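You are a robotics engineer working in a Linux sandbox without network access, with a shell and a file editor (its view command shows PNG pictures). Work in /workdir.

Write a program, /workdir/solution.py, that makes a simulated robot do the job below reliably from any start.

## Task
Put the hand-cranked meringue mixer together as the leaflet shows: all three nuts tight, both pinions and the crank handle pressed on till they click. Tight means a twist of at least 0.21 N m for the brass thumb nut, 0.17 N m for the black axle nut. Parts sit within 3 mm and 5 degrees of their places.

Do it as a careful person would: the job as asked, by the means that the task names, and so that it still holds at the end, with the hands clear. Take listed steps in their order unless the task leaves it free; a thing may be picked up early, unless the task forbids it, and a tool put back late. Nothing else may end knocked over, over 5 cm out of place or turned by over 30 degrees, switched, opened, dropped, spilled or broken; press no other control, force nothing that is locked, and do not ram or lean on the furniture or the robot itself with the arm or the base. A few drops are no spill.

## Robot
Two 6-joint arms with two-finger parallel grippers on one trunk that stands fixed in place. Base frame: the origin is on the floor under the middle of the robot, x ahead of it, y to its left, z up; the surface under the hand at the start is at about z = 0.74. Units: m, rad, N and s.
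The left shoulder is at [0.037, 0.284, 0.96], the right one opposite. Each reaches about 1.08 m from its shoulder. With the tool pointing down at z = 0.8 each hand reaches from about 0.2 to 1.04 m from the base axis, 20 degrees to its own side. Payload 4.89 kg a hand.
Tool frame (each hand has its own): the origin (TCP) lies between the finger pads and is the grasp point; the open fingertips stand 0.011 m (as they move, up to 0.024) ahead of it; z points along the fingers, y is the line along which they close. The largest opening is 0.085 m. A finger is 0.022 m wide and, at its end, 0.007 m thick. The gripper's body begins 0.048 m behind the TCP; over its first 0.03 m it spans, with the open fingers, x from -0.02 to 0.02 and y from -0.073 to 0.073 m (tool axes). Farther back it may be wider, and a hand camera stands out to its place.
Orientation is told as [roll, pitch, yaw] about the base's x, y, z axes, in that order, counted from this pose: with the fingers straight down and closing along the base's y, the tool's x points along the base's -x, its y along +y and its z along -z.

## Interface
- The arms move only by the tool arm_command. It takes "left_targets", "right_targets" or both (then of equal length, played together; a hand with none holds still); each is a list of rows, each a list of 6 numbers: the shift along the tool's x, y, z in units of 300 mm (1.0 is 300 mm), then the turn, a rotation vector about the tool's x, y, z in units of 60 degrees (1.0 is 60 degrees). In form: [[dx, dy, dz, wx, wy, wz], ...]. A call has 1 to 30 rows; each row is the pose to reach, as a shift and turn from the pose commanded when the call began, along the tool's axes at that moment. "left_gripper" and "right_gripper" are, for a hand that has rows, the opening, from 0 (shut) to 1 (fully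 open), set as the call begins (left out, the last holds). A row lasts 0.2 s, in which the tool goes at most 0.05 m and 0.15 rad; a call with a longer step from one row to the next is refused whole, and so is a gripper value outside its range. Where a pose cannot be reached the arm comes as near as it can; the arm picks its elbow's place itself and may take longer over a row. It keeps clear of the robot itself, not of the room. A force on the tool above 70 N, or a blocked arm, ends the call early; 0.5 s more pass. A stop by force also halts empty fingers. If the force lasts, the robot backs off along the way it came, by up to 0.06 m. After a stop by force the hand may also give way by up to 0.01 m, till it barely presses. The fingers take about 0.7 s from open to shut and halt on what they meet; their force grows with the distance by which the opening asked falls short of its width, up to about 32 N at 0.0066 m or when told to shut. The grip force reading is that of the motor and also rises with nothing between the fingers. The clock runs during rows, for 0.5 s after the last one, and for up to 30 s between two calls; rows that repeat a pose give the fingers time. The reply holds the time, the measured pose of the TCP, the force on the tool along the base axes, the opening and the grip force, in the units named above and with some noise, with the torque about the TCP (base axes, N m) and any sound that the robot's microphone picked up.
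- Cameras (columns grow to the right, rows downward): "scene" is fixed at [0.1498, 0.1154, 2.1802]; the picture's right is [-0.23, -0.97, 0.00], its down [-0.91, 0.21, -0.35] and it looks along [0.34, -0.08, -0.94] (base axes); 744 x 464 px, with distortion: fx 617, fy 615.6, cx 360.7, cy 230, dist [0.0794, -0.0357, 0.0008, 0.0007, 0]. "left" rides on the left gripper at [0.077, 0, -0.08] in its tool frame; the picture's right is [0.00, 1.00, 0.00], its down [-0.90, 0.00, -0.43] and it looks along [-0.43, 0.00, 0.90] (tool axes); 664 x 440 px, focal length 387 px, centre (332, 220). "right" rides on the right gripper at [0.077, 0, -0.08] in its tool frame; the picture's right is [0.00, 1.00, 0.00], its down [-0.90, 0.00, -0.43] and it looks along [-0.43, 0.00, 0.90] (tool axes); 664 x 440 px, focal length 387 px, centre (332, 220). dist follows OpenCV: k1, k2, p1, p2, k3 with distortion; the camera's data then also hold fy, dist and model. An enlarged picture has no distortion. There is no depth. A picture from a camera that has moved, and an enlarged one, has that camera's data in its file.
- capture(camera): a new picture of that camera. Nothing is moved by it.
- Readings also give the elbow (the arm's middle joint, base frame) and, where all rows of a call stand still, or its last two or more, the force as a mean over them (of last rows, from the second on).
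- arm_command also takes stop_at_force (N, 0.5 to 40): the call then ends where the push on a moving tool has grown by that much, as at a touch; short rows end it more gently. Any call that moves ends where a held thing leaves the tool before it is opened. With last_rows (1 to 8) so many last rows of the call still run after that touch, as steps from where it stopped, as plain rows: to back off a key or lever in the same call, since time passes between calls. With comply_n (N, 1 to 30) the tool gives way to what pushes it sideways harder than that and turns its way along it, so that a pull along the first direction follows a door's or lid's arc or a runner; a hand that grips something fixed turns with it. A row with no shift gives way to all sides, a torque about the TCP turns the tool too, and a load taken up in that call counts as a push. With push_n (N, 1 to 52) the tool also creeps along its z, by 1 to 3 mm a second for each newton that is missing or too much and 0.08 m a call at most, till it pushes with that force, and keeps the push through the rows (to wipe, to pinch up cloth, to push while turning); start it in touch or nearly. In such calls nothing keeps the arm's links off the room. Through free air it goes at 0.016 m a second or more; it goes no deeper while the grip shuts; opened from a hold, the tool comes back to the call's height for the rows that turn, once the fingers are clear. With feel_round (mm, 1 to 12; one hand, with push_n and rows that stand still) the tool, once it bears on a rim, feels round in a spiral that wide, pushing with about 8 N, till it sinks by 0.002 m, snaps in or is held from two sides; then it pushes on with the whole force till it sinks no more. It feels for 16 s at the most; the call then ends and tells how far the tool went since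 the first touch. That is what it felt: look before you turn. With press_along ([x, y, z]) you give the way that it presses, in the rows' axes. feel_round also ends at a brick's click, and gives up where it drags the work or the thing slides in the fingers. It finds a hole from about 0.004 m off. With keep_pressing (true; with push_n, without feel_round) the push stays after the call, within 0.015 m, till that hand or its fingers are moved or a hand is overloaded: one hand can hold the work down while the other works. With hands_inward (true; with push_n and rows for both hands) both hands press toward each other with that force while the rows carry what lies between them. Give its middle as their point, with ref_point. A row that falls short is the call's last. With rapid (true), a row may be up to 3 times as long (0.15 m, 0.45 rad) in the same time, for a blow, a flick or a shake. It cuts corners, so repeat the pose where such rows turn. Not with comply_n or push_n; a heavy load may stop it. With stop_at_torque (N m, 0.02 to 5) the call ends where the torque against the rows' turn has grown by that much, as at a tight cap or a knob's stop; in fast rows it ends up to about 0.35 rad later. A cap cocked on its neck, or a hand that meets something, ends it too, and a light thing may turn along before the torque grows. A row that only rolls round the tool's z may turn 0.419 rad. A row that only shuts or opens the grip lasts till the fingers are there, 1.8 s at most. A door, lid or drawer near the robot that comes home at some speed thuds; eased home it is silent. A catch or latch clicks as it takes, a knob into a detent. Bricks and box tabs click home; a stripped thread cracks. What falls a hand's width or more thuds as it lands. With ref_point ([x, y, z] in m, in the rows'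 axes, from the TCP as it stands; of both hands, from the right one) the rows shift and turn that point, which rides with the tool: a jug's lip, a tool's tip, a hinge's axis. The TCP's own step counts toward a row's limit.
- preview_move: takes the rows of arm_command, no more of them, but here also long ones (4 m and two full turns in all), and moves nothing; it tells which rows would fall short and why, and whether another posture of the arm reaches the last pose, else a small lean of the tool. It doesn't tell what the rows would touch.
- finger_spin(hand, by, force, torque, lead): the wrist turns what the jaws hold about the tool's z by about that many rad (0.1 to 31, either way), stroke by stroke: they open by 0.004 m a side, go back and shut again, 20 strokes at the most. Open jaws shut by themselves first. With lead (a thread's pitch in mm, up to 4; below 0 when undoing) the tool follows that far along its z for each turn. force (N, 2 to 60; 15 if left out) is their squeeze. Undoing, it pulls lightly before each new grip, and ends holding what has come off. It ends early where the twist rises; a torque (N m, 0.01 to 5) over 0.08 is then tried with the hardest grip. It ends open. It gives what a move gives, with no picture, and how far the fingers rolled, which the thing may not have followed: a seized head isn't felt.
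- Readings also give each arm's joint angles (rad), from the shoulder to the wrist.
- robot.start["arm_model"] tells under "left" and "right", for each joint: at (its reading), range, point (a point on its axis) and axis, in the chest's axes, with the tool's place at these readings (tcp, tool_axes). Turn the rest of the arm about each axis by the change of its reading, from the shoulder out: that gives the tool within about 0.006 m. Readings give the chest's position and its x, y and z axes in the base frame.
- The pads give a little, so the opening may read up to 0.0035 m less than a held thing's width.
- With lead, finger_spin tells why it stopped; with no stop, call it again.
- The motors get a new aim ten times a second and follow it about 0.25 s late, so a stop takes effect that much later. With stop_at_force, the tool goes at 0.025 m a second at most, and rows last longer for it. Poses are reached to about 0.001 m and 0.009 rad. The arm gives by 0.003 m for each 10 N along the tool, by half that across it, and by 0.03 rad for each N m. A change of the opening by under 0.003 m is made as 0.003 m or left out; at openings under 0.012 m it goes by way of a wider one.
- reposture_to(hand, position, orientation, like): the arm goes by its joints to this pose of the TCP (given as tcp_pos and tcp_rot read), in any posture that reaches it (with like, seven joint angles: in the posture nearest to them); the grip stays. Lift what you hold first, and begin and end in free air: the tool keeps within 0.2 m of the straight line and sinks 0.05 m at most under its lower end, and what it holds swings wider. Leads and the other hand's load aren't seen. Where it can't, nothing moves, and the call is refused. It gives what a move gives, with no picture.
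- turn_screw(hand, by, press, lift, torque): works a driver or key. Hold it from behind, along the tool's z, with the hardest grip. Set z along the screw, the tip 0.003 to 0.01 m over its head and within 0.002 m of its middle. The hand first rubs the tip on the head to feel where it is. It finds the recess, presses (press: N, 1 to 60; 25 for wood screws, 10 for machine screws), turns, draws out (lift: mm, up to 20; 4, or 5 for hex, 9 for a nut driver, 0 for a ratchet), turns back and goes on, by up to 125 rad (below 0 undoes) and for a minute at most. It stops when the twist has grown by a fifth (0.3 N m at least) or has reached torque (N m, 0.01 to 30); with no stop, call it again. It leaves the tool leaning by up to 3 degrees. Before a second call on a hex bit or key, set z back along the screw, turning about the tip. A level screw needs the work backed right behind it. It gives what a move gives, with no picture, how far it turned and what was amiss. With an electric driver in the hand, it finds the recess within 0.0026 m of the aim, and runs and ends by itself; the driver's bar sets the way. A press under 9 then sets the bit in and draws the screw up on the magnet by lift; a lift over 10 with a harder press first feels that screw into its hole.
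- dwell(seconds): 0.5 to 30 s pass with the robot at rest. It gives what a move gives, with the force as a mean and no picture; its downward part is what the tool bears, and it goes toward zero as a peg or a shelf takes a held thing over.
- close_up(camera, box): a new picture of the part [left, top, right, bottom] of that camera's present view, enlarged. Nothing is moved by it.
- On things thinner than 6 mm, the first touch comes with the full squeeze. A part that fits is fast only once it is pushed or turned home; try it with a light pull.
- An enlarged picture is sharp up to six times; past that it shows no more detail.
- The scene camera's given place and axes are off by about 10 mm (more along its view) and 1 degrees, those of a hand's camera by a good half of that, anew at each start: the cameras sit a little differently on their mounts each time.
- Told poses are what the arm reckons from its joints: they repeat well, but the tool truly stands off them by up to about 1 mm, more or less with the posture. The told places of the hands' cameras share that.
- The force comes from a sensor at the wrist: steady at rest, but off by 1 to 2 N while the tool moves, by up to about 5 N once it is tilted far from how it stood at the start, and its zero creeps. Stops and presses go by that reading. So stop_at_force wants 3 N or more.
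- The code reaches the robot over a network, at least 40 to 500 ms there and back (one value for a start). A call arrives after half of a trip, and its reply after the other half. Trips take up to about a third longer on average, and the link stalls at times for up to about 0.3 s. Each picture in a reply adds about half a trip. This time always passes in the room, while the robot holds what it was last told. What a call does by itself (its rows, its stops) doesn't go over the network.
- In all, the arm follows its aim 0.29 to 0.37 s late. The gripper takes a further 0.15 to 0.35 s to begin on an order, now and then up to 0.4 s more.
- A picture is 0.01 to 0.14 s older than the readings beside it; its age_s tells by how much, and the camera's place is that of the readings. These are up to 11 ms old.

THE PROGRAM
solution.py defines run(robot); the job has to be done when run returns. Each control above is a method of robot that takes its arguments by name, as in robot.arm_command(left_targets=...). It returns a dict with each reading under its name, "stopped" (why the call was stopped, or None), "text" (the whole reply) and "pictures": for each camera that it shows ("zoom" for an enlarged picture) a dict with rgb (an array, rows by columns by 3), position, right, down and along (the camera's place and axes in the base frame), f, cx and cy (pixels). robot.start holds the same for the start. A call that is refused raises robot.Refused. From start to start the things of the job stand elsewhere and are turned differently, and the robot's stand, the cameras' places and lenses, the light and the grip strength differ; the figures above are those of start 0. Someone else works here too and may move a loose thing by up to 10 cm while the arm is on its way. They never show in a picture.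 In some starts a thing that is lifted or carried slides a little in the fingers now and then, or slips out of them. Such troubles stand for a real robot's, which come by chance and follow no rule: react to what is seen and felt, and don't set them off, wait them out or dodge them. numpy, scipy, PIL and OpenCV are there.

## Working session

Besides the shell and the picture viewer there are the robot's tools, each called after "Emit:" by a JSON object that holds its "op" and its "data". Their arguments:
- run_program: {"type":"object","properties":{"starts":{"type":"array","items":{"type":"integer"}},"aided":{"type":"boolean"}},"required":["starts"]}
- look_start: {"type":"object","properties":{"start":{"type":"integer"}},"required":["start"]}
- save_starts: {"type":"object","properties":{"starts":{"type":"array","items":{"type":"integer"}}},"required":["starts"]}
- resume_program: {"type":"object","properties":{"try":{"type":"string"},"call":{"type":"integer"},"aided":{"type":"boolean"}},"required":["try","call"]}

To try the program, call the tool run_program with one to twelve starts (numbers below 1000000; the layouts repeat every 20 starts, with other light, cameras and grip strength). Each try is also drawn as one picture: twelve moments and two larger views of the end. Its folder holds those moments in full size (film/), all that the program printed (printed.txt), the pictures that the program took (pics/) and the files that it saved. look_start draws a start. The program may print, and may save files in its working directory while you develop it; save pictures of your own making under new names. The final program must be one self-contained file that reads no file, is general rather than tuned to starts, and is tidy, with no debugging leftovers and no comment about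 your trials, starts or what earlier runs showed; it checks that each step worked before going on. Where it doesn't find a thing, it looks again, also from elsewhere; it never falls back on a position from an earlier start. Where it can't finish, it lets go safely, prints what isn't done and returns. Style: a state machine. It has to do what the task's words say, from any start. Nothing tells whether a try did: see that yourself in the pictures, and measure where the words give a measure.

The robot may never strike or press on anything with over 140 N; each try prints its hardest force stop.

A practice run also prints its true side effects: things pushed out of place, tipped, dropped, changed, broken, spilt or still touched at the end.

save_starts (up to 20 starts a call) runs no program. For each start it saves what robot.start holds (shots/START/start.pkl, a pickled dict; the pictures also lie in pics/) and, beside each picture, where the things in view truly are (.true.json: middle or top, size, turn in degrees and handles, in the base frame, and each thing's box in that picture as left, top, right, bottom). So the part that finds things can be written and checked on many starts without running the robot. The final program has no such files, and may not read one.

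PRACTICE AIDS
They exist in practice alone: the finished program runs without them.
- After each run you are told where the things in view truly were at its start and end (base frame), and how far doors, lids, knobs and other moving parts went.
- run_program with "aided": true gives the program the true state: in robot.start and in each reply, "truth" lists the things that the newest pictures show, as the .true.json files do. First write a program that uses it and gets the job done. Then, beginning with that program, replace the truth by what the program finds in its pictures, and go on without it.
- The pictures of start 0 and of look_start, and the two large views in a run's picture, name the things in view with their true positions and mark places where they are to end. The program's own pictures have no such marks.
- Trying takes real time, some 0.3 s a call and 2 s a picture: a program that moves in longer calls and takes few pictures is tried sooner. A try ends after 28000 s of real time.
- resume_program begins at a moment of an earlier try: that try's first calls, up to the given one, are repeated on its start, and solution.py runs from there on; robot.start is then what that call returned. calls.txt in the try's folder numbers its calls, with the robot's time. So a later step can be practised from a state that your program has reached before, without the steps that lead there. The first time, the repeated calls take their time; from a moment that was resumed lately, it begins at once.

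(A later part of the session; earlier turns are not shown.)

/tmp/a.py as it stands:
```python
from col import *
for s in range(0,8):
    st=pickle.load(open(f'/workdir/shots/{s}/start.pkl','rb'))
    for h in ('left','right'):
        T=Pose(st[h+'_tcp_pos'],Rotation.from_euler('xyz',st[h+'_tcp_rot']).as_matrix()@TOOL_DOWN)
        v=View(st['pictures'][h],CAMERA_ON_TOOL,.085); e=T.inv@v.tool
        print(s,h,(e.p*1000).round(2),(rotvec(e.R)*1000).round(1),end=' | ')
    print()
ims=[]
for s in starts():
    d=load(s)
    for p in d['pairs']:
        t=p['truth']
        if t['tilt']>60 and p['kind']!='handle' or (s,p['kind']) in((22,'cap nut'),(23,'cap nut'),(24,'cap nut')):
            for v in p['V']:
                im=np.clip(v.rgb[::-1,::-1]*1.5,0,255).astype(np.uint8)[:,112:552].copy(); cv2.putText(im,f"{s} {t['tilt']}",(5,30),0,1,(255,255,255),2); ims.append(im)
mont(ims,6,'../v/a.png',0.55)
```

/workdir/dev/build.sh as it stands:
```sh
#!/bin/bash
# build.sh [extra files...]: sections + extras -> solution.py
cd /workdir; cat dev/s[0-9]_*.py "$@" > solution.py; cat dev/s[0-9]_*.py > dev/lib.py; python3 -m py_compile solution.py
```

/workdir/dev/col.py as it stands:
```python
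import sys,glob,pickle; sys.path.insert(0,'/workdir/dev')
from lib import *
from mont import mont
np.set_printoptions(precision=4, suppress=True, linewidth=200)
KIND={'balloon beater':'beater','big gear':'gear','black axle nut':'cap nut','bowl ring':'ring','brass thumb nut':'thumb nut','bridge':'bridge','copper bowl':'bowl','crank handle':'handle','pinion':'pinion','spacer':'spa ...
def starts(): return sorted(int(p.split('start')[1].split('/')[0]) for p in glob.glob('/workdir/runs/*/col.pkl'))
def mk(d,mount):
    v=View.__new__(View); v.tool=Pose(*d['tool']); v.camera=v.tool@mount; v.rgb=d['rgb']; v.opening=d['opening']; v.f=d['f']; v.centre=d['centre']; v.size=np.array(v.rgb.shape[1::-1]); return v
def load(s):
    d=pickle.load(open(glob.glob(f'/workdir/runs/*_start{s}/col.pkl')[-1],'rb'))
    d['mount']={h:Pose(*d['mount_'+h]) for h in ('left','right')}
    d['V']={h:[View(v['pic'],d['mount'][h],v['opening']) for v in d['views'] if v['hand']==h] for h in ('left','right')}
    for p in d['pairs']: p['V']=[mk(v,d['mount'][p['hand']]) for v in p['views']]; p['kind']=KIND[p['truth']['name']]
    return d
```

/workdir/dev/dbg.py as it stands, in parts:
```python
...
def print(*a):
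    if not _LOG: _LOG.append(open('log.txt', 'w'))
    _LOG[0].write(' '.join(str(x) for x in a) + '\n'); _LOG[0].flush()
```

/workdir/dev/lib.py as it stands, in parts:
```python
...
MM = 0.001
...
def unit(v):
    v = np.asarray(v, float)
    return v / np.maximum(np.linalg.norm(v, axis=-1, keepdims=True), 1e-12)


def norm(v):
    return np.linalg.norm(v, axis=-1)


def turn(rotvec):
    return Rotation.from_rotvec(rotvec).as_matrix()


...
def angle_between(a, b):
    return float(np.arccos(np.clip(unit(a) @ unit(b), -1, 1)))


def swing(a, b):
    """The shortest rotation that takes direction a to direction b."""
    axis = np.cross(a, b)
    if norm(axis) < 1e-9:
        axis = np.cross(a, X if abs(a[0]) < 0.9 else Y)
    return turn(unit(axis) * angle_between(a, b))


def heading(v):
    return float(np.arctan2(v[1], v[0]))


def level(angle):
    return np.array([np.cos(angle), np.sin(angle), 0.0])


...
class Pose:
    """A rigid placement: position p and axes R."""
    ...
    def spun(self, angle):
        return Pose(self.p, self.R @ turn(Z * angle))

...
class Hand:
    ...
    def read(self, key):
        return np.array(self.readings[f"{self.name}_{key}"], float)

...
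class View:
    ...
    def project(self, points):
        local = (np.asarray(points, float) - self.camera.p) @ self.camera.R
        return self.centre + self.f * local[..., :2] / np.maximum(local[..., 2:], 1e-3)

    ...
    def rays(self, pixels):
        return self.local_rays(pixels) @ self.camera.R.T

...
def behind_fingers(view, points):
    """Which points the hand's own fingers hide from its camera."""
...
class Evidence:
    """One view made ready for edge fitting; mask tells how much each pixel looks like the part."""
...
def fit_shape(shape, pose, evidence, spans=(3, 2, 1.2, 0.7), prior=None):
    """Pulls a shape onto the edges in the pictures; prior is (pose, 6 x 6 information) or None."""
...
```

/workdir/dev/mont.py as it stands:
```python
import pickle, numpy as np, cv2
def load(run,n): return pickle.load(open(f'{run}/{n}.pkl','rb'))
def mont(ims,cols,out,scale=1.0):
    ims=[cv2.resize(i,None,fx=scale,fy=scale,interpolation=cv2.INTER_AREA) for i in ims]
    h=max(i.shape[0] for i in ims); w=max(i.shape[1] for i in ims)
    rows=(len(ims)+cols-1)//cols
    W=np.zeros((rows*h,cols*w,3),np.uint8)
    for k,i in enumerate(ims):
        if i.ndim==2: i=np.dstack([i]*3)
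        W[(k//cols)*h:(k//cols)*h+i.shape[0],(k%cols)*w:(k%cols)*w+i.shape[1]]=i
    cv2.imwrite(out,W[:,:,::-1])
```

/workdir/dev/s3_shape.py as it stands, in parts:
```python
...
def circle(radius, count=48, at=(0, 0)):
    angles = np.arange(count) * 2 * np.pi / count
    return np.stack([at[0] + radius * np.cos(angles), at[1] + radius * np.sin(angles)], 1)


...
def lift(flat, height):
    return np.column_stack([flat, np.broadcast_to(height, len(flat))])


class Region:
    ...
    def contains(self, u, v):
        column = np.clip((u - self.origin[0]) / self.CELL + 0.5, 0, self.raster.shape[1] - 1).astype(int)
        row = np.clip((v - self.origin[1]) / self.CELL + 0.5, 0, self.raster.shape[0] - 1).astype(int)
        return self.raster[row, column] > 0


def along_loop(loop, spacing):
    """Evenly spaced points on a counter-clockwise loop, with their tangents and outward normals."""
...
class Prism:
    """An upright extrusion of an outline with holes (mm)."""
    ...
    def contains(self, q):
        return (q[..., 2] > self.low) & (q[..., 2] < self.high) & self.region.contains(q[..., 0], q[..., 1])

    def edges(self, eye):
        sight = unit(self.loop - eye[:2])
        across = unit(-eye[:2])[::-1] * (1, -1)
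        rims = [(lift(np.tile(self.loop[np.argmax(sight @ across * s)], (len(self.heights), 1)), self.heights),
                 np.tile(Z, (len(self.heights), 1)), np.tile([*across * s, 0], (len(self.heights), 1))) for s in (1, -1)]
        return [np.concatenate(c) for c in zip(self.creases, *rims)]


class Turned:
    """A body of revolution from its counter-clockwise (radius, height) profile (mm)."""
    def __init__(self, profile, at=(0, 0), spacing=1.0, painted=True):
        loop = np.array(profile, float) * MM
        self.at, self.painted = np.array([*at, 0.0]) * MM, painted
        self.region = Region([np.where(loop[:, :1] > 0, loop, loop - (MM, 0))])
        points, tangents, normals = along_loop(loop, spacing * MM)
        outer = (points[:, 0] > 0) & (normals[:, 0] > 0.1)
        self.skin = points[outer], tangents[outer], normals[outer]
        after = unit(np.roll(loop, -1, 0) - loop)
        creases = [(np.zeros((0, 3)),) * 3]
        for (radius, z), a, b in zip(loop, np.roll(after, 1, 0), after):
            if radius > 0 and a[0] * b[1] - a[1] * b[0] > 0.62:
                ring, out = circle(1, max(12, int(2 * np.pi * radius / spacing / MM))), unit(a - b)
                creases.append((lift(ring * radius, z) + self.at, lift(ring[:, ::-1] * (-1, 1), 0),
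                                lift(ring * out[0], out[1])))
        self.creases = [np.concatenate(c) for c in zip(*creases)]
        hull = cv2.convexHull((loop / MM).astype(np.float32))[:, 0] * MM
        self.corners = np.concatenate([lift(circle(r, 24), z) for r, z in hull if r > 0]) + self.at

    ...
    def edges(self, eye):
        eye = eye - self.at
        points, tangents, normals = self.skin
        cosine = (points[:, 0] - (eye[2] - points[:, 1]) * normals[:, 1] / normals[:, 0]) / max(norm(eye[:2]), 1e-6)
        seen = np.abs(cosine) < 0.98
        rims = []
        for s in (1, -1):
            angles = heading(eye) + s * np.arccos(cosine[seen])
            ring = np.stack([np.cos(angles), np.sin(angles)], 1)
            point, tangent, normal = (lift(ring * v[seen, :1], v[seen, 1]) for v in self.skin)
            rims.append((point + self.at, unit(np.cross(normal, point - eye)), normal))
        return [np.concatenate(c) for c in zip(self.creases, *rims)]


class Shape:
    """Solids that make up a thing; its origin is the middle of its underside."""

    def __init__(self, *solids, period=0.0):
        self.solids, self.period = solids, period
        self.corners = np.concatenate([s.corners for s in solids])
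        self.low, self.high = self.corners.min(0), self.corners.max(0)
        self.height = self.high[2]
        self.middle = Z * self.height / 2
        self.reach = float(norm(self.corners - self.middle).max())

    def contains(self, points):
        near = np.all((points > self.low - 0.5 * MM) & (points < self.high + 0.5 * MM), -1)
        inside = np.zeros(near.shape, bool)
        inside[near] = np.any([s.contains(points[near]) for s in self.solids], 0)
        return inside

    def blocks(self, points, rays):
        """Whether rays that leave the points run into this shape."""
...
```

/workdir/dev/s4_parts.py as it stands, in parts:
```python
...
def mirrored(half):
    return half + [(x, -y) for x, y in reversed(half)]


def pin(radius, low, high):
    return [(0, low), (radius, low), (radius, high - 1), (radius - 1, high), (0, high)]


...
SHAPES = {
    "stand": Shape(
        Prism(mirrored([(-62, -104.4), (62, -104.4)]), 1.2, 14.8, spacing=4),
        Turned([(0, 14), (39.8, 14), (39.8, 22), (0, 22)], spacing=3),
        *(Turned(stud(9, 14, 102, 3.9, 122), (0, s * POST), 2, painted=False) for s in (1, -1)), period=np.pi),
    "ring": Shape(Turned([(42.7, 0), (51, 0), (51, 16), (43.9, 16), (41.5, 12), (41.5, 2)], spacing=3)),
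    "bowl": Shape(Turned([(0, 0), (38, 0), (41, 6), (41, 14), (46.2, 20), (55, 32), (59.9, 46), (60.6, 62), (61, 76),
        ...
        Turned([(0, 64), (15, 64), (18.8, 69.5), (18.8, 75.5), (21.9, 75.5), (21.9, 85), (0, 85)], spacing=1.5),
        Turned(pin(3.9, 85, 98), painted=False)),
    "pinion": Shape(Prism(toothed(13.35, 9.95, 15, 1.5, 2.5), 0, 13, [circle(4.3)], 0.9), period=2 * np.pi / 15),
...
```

View /workdir/v/a.png

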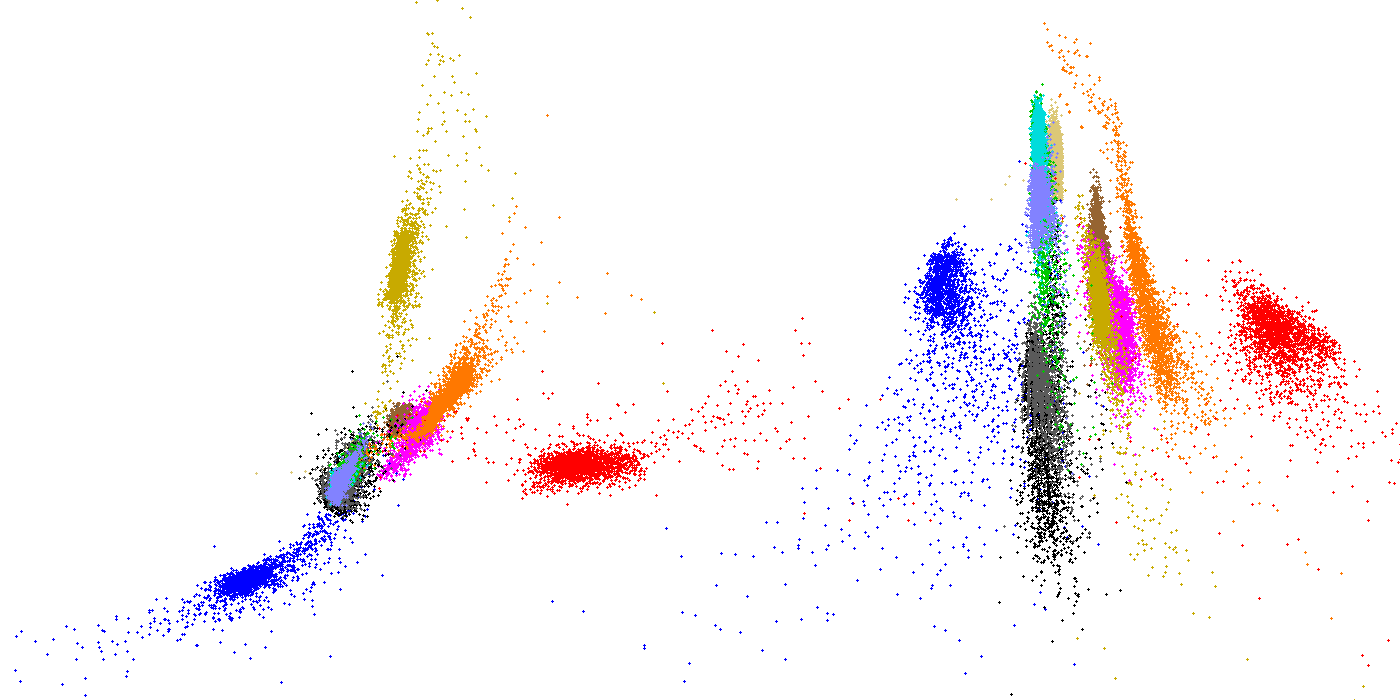

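```bash
cd /workdir/dev; cp /tmp/a.py a.py; python3 a.py
```

```text
0 left [-0.06  0.73 -0.35] [-0.2  0.  -0.2] | 0 right [ 0.01 -0.48  0.71] [-1.2  0.1 -0.3] | 
1 left [-0.41 -0.18 -0.61] [-0.2 -1.4 -1.3] | 1 right [-0.23  0.85  0.47] [-0.7 -0.4 -1.2] | 
2 left [-0.6   0.42 -0.9 ] [-0.2  0.   0.6] | 2 right [ 0.48 -0.35  0.18] [-1.7 -0.2  1.1] | 
3 left [ 0.61 -0.27 -0.68] [ 1.4 -0.3  0.2] | 3 right [-0.78  0.24  0.42] [ 0.2 -1.   0.5] | 
4 left [ 1.36 -0.21 -0.04] [ 0.9 -1.8 -0.9] | 4 right [-0.67  0.41  0.34] [ 1.1 -2.1 -1.2] | 
5 left [-3.09  0.32  5.02] [-0.6 -2.3  0.4] | 5 right [ 0.03 -0.43  0.14] [ 0.  -1.4 -0.2] | 
6 left [-0.84  0.15 -0.44] [-0.7 -1.8  0.1] | 6 right [0.54 0.2  0.35] [-1.  -1.2 -0.5] | 
7 left [-0.15 -0.68 -0.65] [-0.1 -1.9 -0.3] | 7 right [-0.37  0.62  0.63] [-1.2 -0.2 -0.4] | 
```

View /workdir/v/a.png

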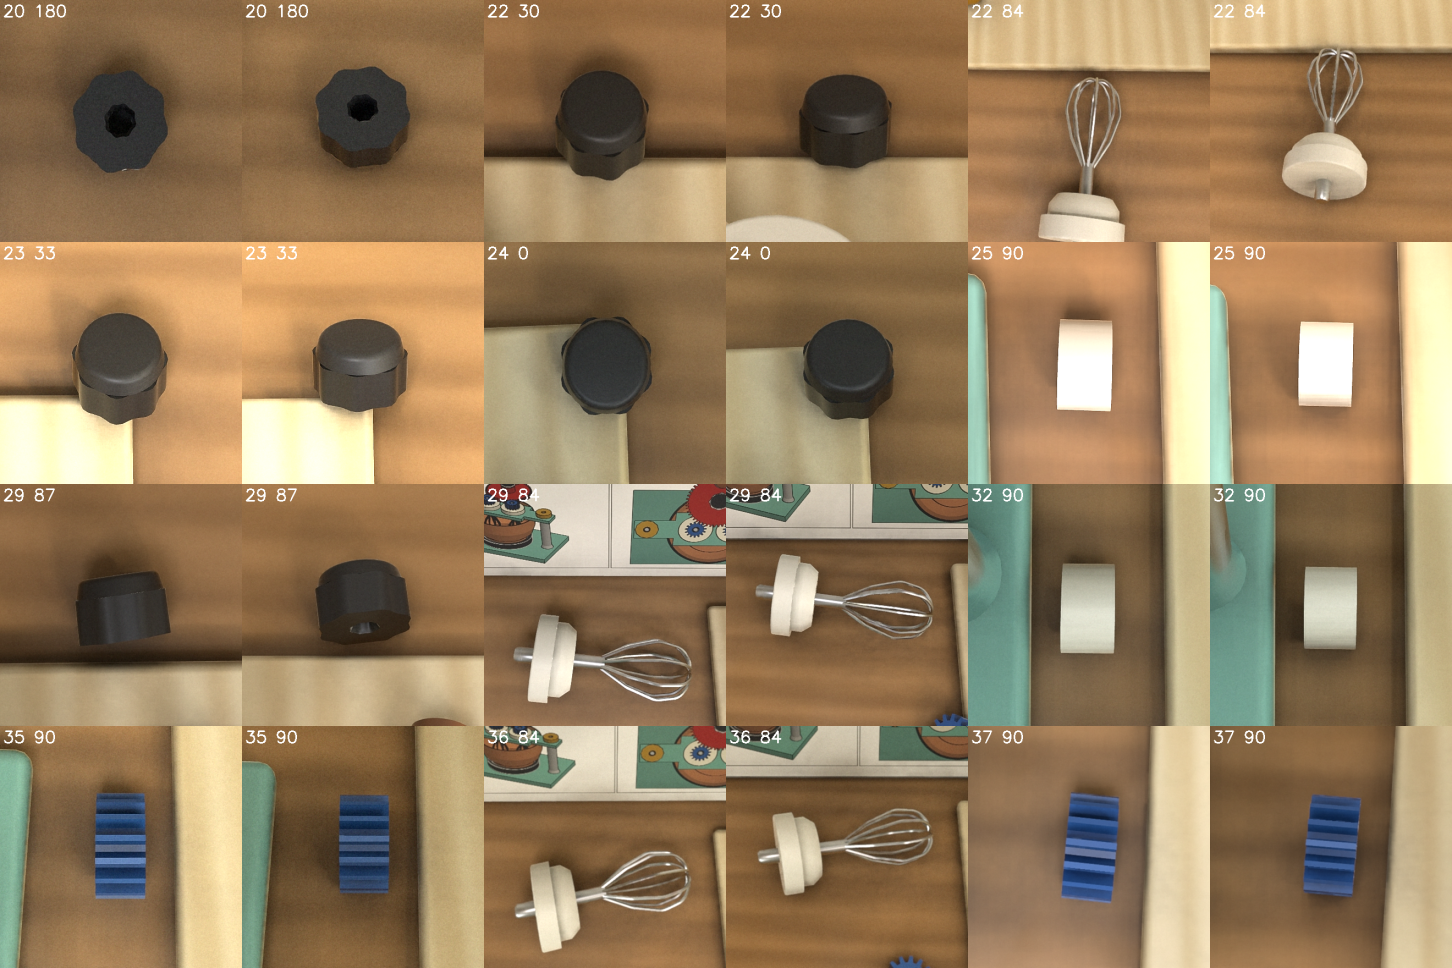

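```bash
cd /workdir/dev; python3 - <<'E'
import re
s=open('s3_shape.py').read()
s=s.replace('''    def edges(self, eye):
        sight = unit(self.loop - eye[:2])''','''    def surface(self, spacing):
        rim = along_loop(self.loop, spacing)[0]
        low, high = self.loop.min(0), self.loop.max(0)
        face = np.mgrid[low[0]:high[0]:spacing, low[1]:high[1]:spacing].reshape(2, -1).T
        face = face[self.region.contains(*face.T)]
        heights = np.linspace(self.low, self.high, int((self.high - self.low) / spacing) + 2)
        return np.concatenate([lift(rim, z) for z in heights] + [lift(face, z) for z in (self.low, self.high)])

    def edges(self, eye):
        sight = unit(self.loop - eye[:2])''')
s=s.replace('''        self.at, self.painted = np.array([*at, 0.0]) * MM, painted
''','''        self.loop, self.at, self.painted = loop, np.array([*at, 0.0]) * MM, painted
''')
s=s.replace('''    def edges(self, eye):
        eye = eye - self.at
''','''    def surface(self, spacing):
        profile = np.concatenate([along_loop(self.loop, spacing)[0], self.loop])
        return np.concatenate([lift(circle(r, int(2 * np.pi * r / spacing) + 1), z) for r, z in profile]) + self.at

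    def edges(self, eye):
        eye = eye - self.at
''')
s=s.replace("self.skin = points[outer]","self.flank = points[outer]").replace("= self.skin\n","= self.flank\n").replace("in self.skin)","in self.flank)")
s=s.replace('''    """Solids that make up a thing; its origin is the middle of its underside."""

    def __init__(self, *solids, period=0.0):
        self.solids, self.period = solids, period
        self.corners = np.concatenate([s.corners for s in solids])
        self.low, self.high = self.corners.min(0), self.corners.max(0)
        self.height = self.high[2]
        self.middle = Z * self.height / 2
        self.reach = float(norm(self.corners - self.middle).max())
''','''    """Solids that make up a thing, with envelopes for its wiry bits; the origin is the middle of its underside."""

    def __init__(self, *solids, period=0.0, envelopes=(), spacing=2.5):
        self.solids, self.period = solids, period
        self.corners = np.concatenate([s.corners for s in (*solids, *envelopes)])
        self.low, self.high = self.corners.min(0), self.corners.max(0)
        self.height = self.high[2]
        self.middle = Z * self.height / 2
        self.reach = float(norm(self.corners - self.middle).max())
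        self.skin = np.concatenate([s.surface(spacing * MM) for s in (*solids, *envelopes)])
        self.paint = np.concatenate([s.surface(spacing * MM) for s in solids if s.painted])
        self.heart = Z * self.paint[:, 2].mean()
        self.paint_reach = float(norm(self.paint - self.heart).max())
''')
open('s3_shape.py','w').write(s)
s=open('s4_parts.py').read()
s=s.replace('''        Turned(pin(3.9, 85, 98), painted=False)),''','''        Turned(pin(3.9, 85, 98), painted=False),
        envelopes=[Turned([(0, 0), (8, 0), (14, 6), (15, 14), (4, 50), (3, 64), (0, 64)])]),''')
s=s.replace('''    "ring": Shape''','''    "tray": Shape(
        Prism(mirrored([(-140, -145), (140, -145)]), 0, 9, spacing=5),
        *(Turned([(17, 9), (22, 9), (22, 43), (17, 43)], (95, y), 2.5) for y in (5, 90)),
        envelopes=[Turned(pin(3, 9, 21), (25, 35))], period=2 * np.pi, spacing=4),
    "rack": Shape(
        Prism(mirrored([(-140, -145), (140, -145)]), 0, 9, spacing=5),
        *(Prism([(60, y - 4), (120, y - 4), (120, y + 4), (60, y + 4)], 9, 18, spacing=2) for y in (-50, 50)),
        period=2 * np.pi, spacing=4),
    "ring": Shape''')
open('s4_parts.py','w').write(s)
E
cat > s6_find.py <<'E'


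# ---------------------------------------------------------------- finding things by their colour

ANY = (-9, 9)
# Log colours against the table's wood: brightness, red over green, green over blue, and redness beyond wood's.
COLOURS = {
    "teal": (ANY, (-9, -0.42), (-0.58, 9), ANY),
    "blue": (ANY, (-9, -0.35), (-9, -0.58), ANY),
    "red": (ANY, (0.36, 9), (-9, 0.15), ANY),
    "brass": (ANY, (-0.2, 0.2), (0.33, 9), ANY),
    "copper": (ANY, (0.07, 0.55), (-0.1, 9), (-0.08, 9)),
    "brown": ((-9, 0.1), (-0.05, 0.3), (-9, 0.15), (0.06, 9)),
    "black": ((-9, -0.25), (-0.38, -0.13), (-0.55, -0.17), ANY),
    "pale": ((-0.25, 9), (-0.36, -0.17), (-0.5, -0.24), ANY),
    "pine": ((0.05, 9), (-0.23, -0.1), (-0.24, -0.07), ANY),
}
COLOUR_OF = {"stand": "teal", "tray": "pine", "rack": "pine", "bridge": "teal", "bowl": "copper", "ring": "black",
             "gear": "red", "beater": "pale", "handle": "brown", "thumb nut": "brass", "pinion": "blue",
             "cap nut": "black", "spacer": "pale", "washer": "pale"}
CELL = 3 * MM
BOARD = 9 * MM


def tones(rgb):
    red, green, blue = np.moveaxis(np.log(cv2.GaussianBlur(rgb.astype(np.float32), (0, 0), 0.9) + 4), -1, 0)
    return np.stack([(red + green + blue) / 3, red - green, green - blue], -1)


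def table_tone(views):
    """The commonest colour in pictures of the work place, which is the table's."""
    seen = np.concatenate([tones(view.rgb)[::4, ::4].reshape(-1, 3) for view in views])
    counts, us, vs = np.histogram2d(seen[:, 1], seen[:, 2], [np.arange(0.18, 0.7, 0.02), np.arange(0.2, 0.9, 0.02)])
    i, j = np.unravel_index(cv2.GaussianBlur(counts, (0, 0), 1).argmax(), counts.shape)
    return np.median(seen[(np.abs(seen[:, 1] - us[i]) < 0.07) & (np.abs(seen[:, 2] - vs[j]) < 0.09)], 0)


def sample(picture, pixels):
    """The picture's values at the pixels, zero outside it."""
    at = np.clip(pixels, -9, 9999).astype(np.float32)
    return cv2.remap(picture, at.reshape(-1, *at.shape[-2:]), None, cv2.INTER_LINEAR).reshape(at.shape[:-1])


class Sight:
    """A view sorted into colours, without what the fingers and the leaflet cover."""

    def __init__(self, view, table, leaflet=None):
        self.view, self.masks = view, {}
        light, u, v = np.moveaxis(tones(view.rgb) - np.float32(table), -1, 0)
        self.tones = light, u, v, u - 0.7 * v
        grid = np.stack(np.meshgrid(*(np.arange(2, n, 4) for n in view.size)), -1)
        hidden = behind_fingers(view, view.camera.p + view.rays(grid).reshape(-1, 3)).reshape(grid.shape[:2])
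        hidden = cv2.dilate(cv2.resize(hidden.astype(np.uint8), view.size.tolist()), np.ones((9, 9), np.uint8))
        self.free = 1 - hidden.astype(np.float32)
        self.open = self.free.copy()
        if leaflet is not None:
            ahead = leaflet.points[view.depth(leaflet.points) > 0.03]
            if len(ahead) > 2:
                cv2.fillConvexPoly(self.open, cv2.convexHull(view.project(ahead).astype(np.int32)), 0)

    def mask(self, colour):
        if colour not in self.masks:
            within = [np.clip(np.minimum(tone - low, high - tone) / 0.04 + 0.5, 0, 1)
                      for tone, (low, high) in zip(self.tones, COLOURS[colour])]
            self.masks[colour] = np.prod(within, 0) * self.free
        return self.masks[colour]


@dataclass
class Thing:
    """Something in the work place; margin is how far it may be from where it is thought to be."""
    kind: str
    shape: Shape
    pose: Pose
    margin: float = 0.0

    @property
    def points(self):
        return self.pose(self.shape.skin)

    @property
    def heart(self):
        return self.pose(self.shape.heart)


def find_leaflet(points, table):
    """The leaflet as a tent: the slanted plane through most of the features above the table."""
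    points = points[(points[:, 2] > table + 0.025) & (points[:, 2] < table + 0.4)]
    picks = points[np.random.default_rng(0).integers(len(points), size=(300, 3))]
    normals = unit(np.cross(picks[:, 1] - picks[:, 0], picks[:, 2] - picks[:, 0]))
    near = np.abs(normals @ points.T - np.sum(normals * picks[:, 0], 1)[:, None]) < 4 * MM
    sheet = points[near[np.argmax(near.sum(1) * (np.abs(np.abs(normals[:, 2]) - 0.5) < 0.4))]]
    normal = np.linalg.svd(sheet - sheet.mean(0), full_matrices=False)[2][2]
    back = level(heading(-normal * np.sign(normal[2])))
    across, run = np.cross(back, Z), abs(normal[2]) / norm(normal[:2])
    left, right = np.percentile(sheet @ across, [0.3, 99.7]) + (-0.018, 0.018)
    height = np.percentile(sheet[:, 2], 99.7) + 0.02 - table
    foot = np.mean(sheet @ back - (sheet[:, 2] - table) * run)
    tent = np.array([(0, 0), (height * run + 0.03, 0), (height * run, height)]) / MM
    return Thing("leaflet", Shape(Prism(tent, 0, (right - left) / MM, spacing=8), spacing=8),
                 Pose(back * foot + across * left + Z * table, np.column_stack([back, Z, across])))


def plan_view(sights, colour, grid):
    """How much each point of a level grid looks like the colour, over all the views that see it."""
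    total, weight = np.zeros(grid.shape[:2], np.float32), np.full(grid.shape[:2], 1.0, np.float32)
    for sight in sights:
        pixels, depth = sight.view.project(grid), np.maximum(sight.view.depth(grid), 0.1)
        trust = sample(sight.open, pixels) / depth ** 3
        total += sample(sight.mask(colour), pixels) * trust
        weight += trust
    return total / weight


def resting_turns(kind):
    """The ways a thing may rest, as lists of rotations that put its colour at one height."""
    shape = SHAPES[kind]
    spins = np.arange(0, shape.period, 0.1) if kind in ("stand", "bridge", "tray", "rack") else [0]
    ways = [[turn(Z * spin) for spin in spins]]
    if kind in ("handle", "beater"):
        ways.append([turn(Z * spin) @ turn(Y * np.pi / 2) for spin in np.arange(16) * np.pi / 8])
    return ways


def footprint(points):
    """A filter that rewards colour under the points and faults it just around them."""
    half = int(np.abs(points[:, :2]).max() / CELL) + 6
    inside = np.zeros((2 * half + 1,) * 2, np.uint8)
    inside[tuple(np.round(points[:, :2] * 0.96 / CELL + half).astype(int).T)] = 1
    inside = cv2.morphologyEx(inside, cv2.MORPH_CLOSE, np.ones((3, 3), np.uint8))
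    near, far = (cv2.dilate(inside, cv2.getStructuringElement(cv2.MORPH_ELLIPSE, (n, n))) for n in (3, 9))
    return np.float32(inside / inside.sum() - (far - near) / (far - near).sum())


def spot(kind, sights, ground, low, high):
    """Rough poses of whatever looks like this kind between two corners, best first, with their scores."""
    shape, found = SHAPES[kind], []
    plane = np.moveaxis(np.mgrid[low[0]:high[0]:CELL, low[1]:high[1]:CELL], 0, -1)
    for turns in resting_turns(kind):
        height = ground - ((shape.corners - shape.heart) @ turns[0][2]).min()
        grid = np.dstack([plane, np.full(plane.shape[:2], height)])
        picture = plan_view(sights, COLOUR_OF[kind], grid)
        scores = np.array([cv2.filter2D(picture, -1, footprint((shape.paint - shape.heart) @ R.T),
                                        borderType=cv2.BORDER_CONSTANT) for R in turns])
        best = scores.max(0)
        for i, j in np.argwhere((best > 0.12) & (best >= cv2.dilate(best, np.ones((7, 7), np.uint8)))):
            R = turns[scores[:, i, j].argmax()]
            found.append((float(best[i, j]), Pose(grid[i, j] - R @ shape.heart, R)))
    kept = []
    for score, pose in sorted(found, key=lambda f: -f[0]):
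        if all(norm((pose(shape.heart) - other(shape.heart))[:2]) > shape.paint_reach for _, other in kept):
            kept.append((score, pose))
    return kept


def directions(count):
    """Evenly spread directions, from straight up to straight down."""
    up = np.linspace(1, -1, count)
    return np.array([level(2.39996 * k) * np.sqrt(1 - z * z) + Z * z for k, z in enumerate(up)])


def cover(masks, points):
    """The mean of the views' masks over each set of points."""
    return np.mean([sample(mask, view.project(points)).mean(-1) for view, mask in masks], 0)


def trial_poses(kind, guess, sights):
    """The few poses near a guess that put most of the part on its colour."""
    shape = SHAPES[kind]
    if shape.paint_reach < 0.04:
        turns = np.array([swing(Z, axis) for axis in directions(90)])
    else:
        turns = np.array([turn(level(k * np.pi / 4) * tilt) @ guess.R for k in range(8) for tilt in (0, 0.12, 0.24)])
    body = shape.paint[np.random.default_rng(0).integers(len(shape.paint), size=200)] - shape.heart
    clouds = np.einsum("nij,mj->nmi", turns, body)
    hearts = np.tile(guess(shape.heart), (len(turns), 1))
    moves = np.concatenate([np.zeros((1, 3)), np.eye(3), -np.eye(3)])
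    for step in np.array([6, 6, 3, 3, 1.5, 1.5, 0.7]) * MM:
        masks = [(s.view, cv2.blur(s.mask(COLOUR_OF[kind]), (int(step * s.view.f / 0.2) + 1,) * 2)) for s in sights]
        scores = cover(masks, (hearts[:, None] + moves * step)[:, :, None] + clouds[:, None])
        hearts += moves[scores.argmax(1)] * step
    poses = []
    for k in np.argsort(-scores.max(1)):
        if all(angle_between(turns[k][:, 2], pose.axis) > 0.5 for pose in poses):
            poses.append(Pose(hearts[k] - turns[k] @ shape.heart, turns[k]))
    return poses[:6]


def turned_to_pin(kind, pose, sights):
    """The gear's pose, turned about its axis till the crank pin covers the colour."""
    pin_points = SHAPES[kind].solids[-1].surface(1.5 * MM)
    poses = [pose.spun(a) for a in np.arange(0, 2 * np.pi, 0.015)]
    on_pin = cover([(s.view, s.mask(COLOUR_OF[kind])) for s in sights],
                   np.array([p(pin_points[pin_points[:, 2] < 0.013]) for p in poses]))
    return poses[int(np.argmin(on_pin))]


def best_spin(shape, pose, evidence, spans=(2, 1.2, 0.7), stiffness=None):
    """The best fit over the phases of a shape's teeth or lobes."""
    spins = np.arange(3) * shape.period / 3 if 0 < shape.period < 1 else [0]
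    return max((fit_shape(shape, start, evidence, spans, None if stiffness is None else (start, stiffness))
                for start in map(pose.spun, spins)), key=lambda fit: fit.support)


def identify(kind, guess, sights, screens=()):
    """The pose of a part near a rough guess, however it lies."""
    shape = SHAPES[kind]
    coloured = [Evidence(s.view, s.mask(COLOUR_OF[kind]), screens) for s in sights]
    plain = [Evidence(s.view, None, screens) for s in sights]
    fits = []
    for pose in trial_poses(kind, guess, sights):
        pose = fit_shape(shape, pose, coloured, (6, 4, 3) if shape.paint_reach > 0.04 else (3, 2)).pose
        if kind == "gear":
            pose = turned_to_pin(kind, pose, sights)
        fits.append(best_spin(shape, pose, plain))
    return max(fits, key=lambda fit: fit.support)
E
./build.sh; cat > x_find.py <<'E'
from col import *
import time
def prep(d):
    d['tone']={h:table_tone(d['V'][h][6:]) for h in d['V']}
    d['leaf']=find_leaflet(np.concatenate([d['points_left'],d['points_right']]),0.74)
    d['S']=[Sight(v,d['tone'][h],d['leaf']) for h in d['V'] for v in d['V'][h]]
if __name__=='__main__':
  for s in ([int(a) for a in sys.argv[1:]] or starts()):
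    d=load(s); t0=time.time(); prep(d); L=d['leaf']; c=L.pose(L.shape.corners)
    out=f"{s} leaf x {c[:,0].min():.3f}-{c[:,0].max():.3f} y {c[:,1].min():.3f}..{c[:,1].max():.3f} z {c[:,2].max():.3f} |"
    for k in COLOUR_OF:
        if k=='rack': continue
        F=spot(k,d['S'],0.7445,(0.22,-0.72),(1.05,0.72))
        T=[t for t in d['truth'] if KIND.get(t['name'],'tray')==k]
        o=''
        for sc,p in F[:len(T)+2]:
            m=p(SHAPES[k].middle); e=min(norm((m-t['centre'])[:2]) for t in T)
            o+=f" {sc:.2f}"+(f"({e*1000:.0f})" if e<.035 else 'x')
        out+=f" {k}:{o}"
    print(out, f"{time.time()-t0:.1f}s")
E
python3 x_find.py 20 23 29
```

```text
20 leaf x 0.830-1.003 y -0.177..0.245 z 0.988 | stand: 0.82(1) 0.33x tray: 0.68(3) 0.53(1) bridge: 0.68(12) 0.30x 0.23x bowl: 0.46(7) ring: 0.71(3) 0.12x gear: 0.91(3) beater: 0.73x 0.71(4) 0.69(10) 0.65x handle: 0.68(2) 0.43x 0.18x thumb nut: 0.87(2) 0.80(5) pinion: 0.83(1) 0.67(3) cap nut: 0.73(2) 0.47x 0.45x spacer: 0.64x 0.61x 0.57(2) washer: 0.47x 0.47(10) 0.43x 4.2s
23 leaf x 0.780-0.967 y -0.227..0.195 z 1.012 | stand: 0.85(0) 0.31x tray: 0.66(1) 0.64(2) bridge: 0.64(9) 0.27x 0.24x bowl: 0.33(18) ring: 0.66(2) 0.17x gear: 0.92(4) beater: 0.74(6) 0.70(6) 0.68x 0.53x handle: 0.83(3) 0.46x 0.39x thumb nut: 0.79(3) 0.74(4) pinion: 0.78(1) 0.58(4) cap nut: 0.79(1) 0.52x 0.44x spacer: 0.71(0) 0.60x 0.53x washer: 0.62x 0.52x 0.49x 3.7s
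29 leaf x 0.830-1.004 y -0.172..0.246 z 0.989 | stand: 0.89(1) 0.34x tray: 0.67(3) 0.60(3) bridge: 0.67(12) 0.30x 0.23x bowl: 0.39(30) ring: 0.61(3) 0.15x gear: 0.85(4) beater: 0.75(3) 0.67(10) 0.64x 0.62x handle: 0.59(22) 0.38x 0.37x thumb nut: 0.68(4) 0.60(1) pinion: 0.81(1) 0.64(3) cap nut: 0.52x 0.43x 0.43x spacer: 0.57x 0.54x 0.53(6) washer: 0.52x 0.42(11) 0.42x 3.7s
```

```bash
cd /workdir/dev; cat > a.py <<'E'
from x_find import *
ims=[]
for s in (20,29):
    d=load(s); prep(d)
    plane=np.moveaxis(np.mgrid[.22:1.05:CELL,-.72:.72:CELL],0,-1)
    for col,h in (('pale',.751),('pale',.82),('black',.752),('brown',.755),('copper',.78)):
        g=np.dstack([plane,np.full(plane.shape[:2],h)])
        ims.append((plan_view(d['S'],col,g)*255).astype(np.uint8)[::-1,::-1])
    S=d['S'][18]; im=S.view.rgb.copy(); im[...,0]=np.maximum(im[...,0],S.mask('black')*255); im[...,2]=np.maximum(im[...,2],S.mask('pale')*255); im[S.open==0]//=2
    ims.append(cv2.resize(im[::-1,::-1],(480,277)))
mont(ims,3,'../v/a.png',1)
E
python3 a.py
```

```text
(no output)
```

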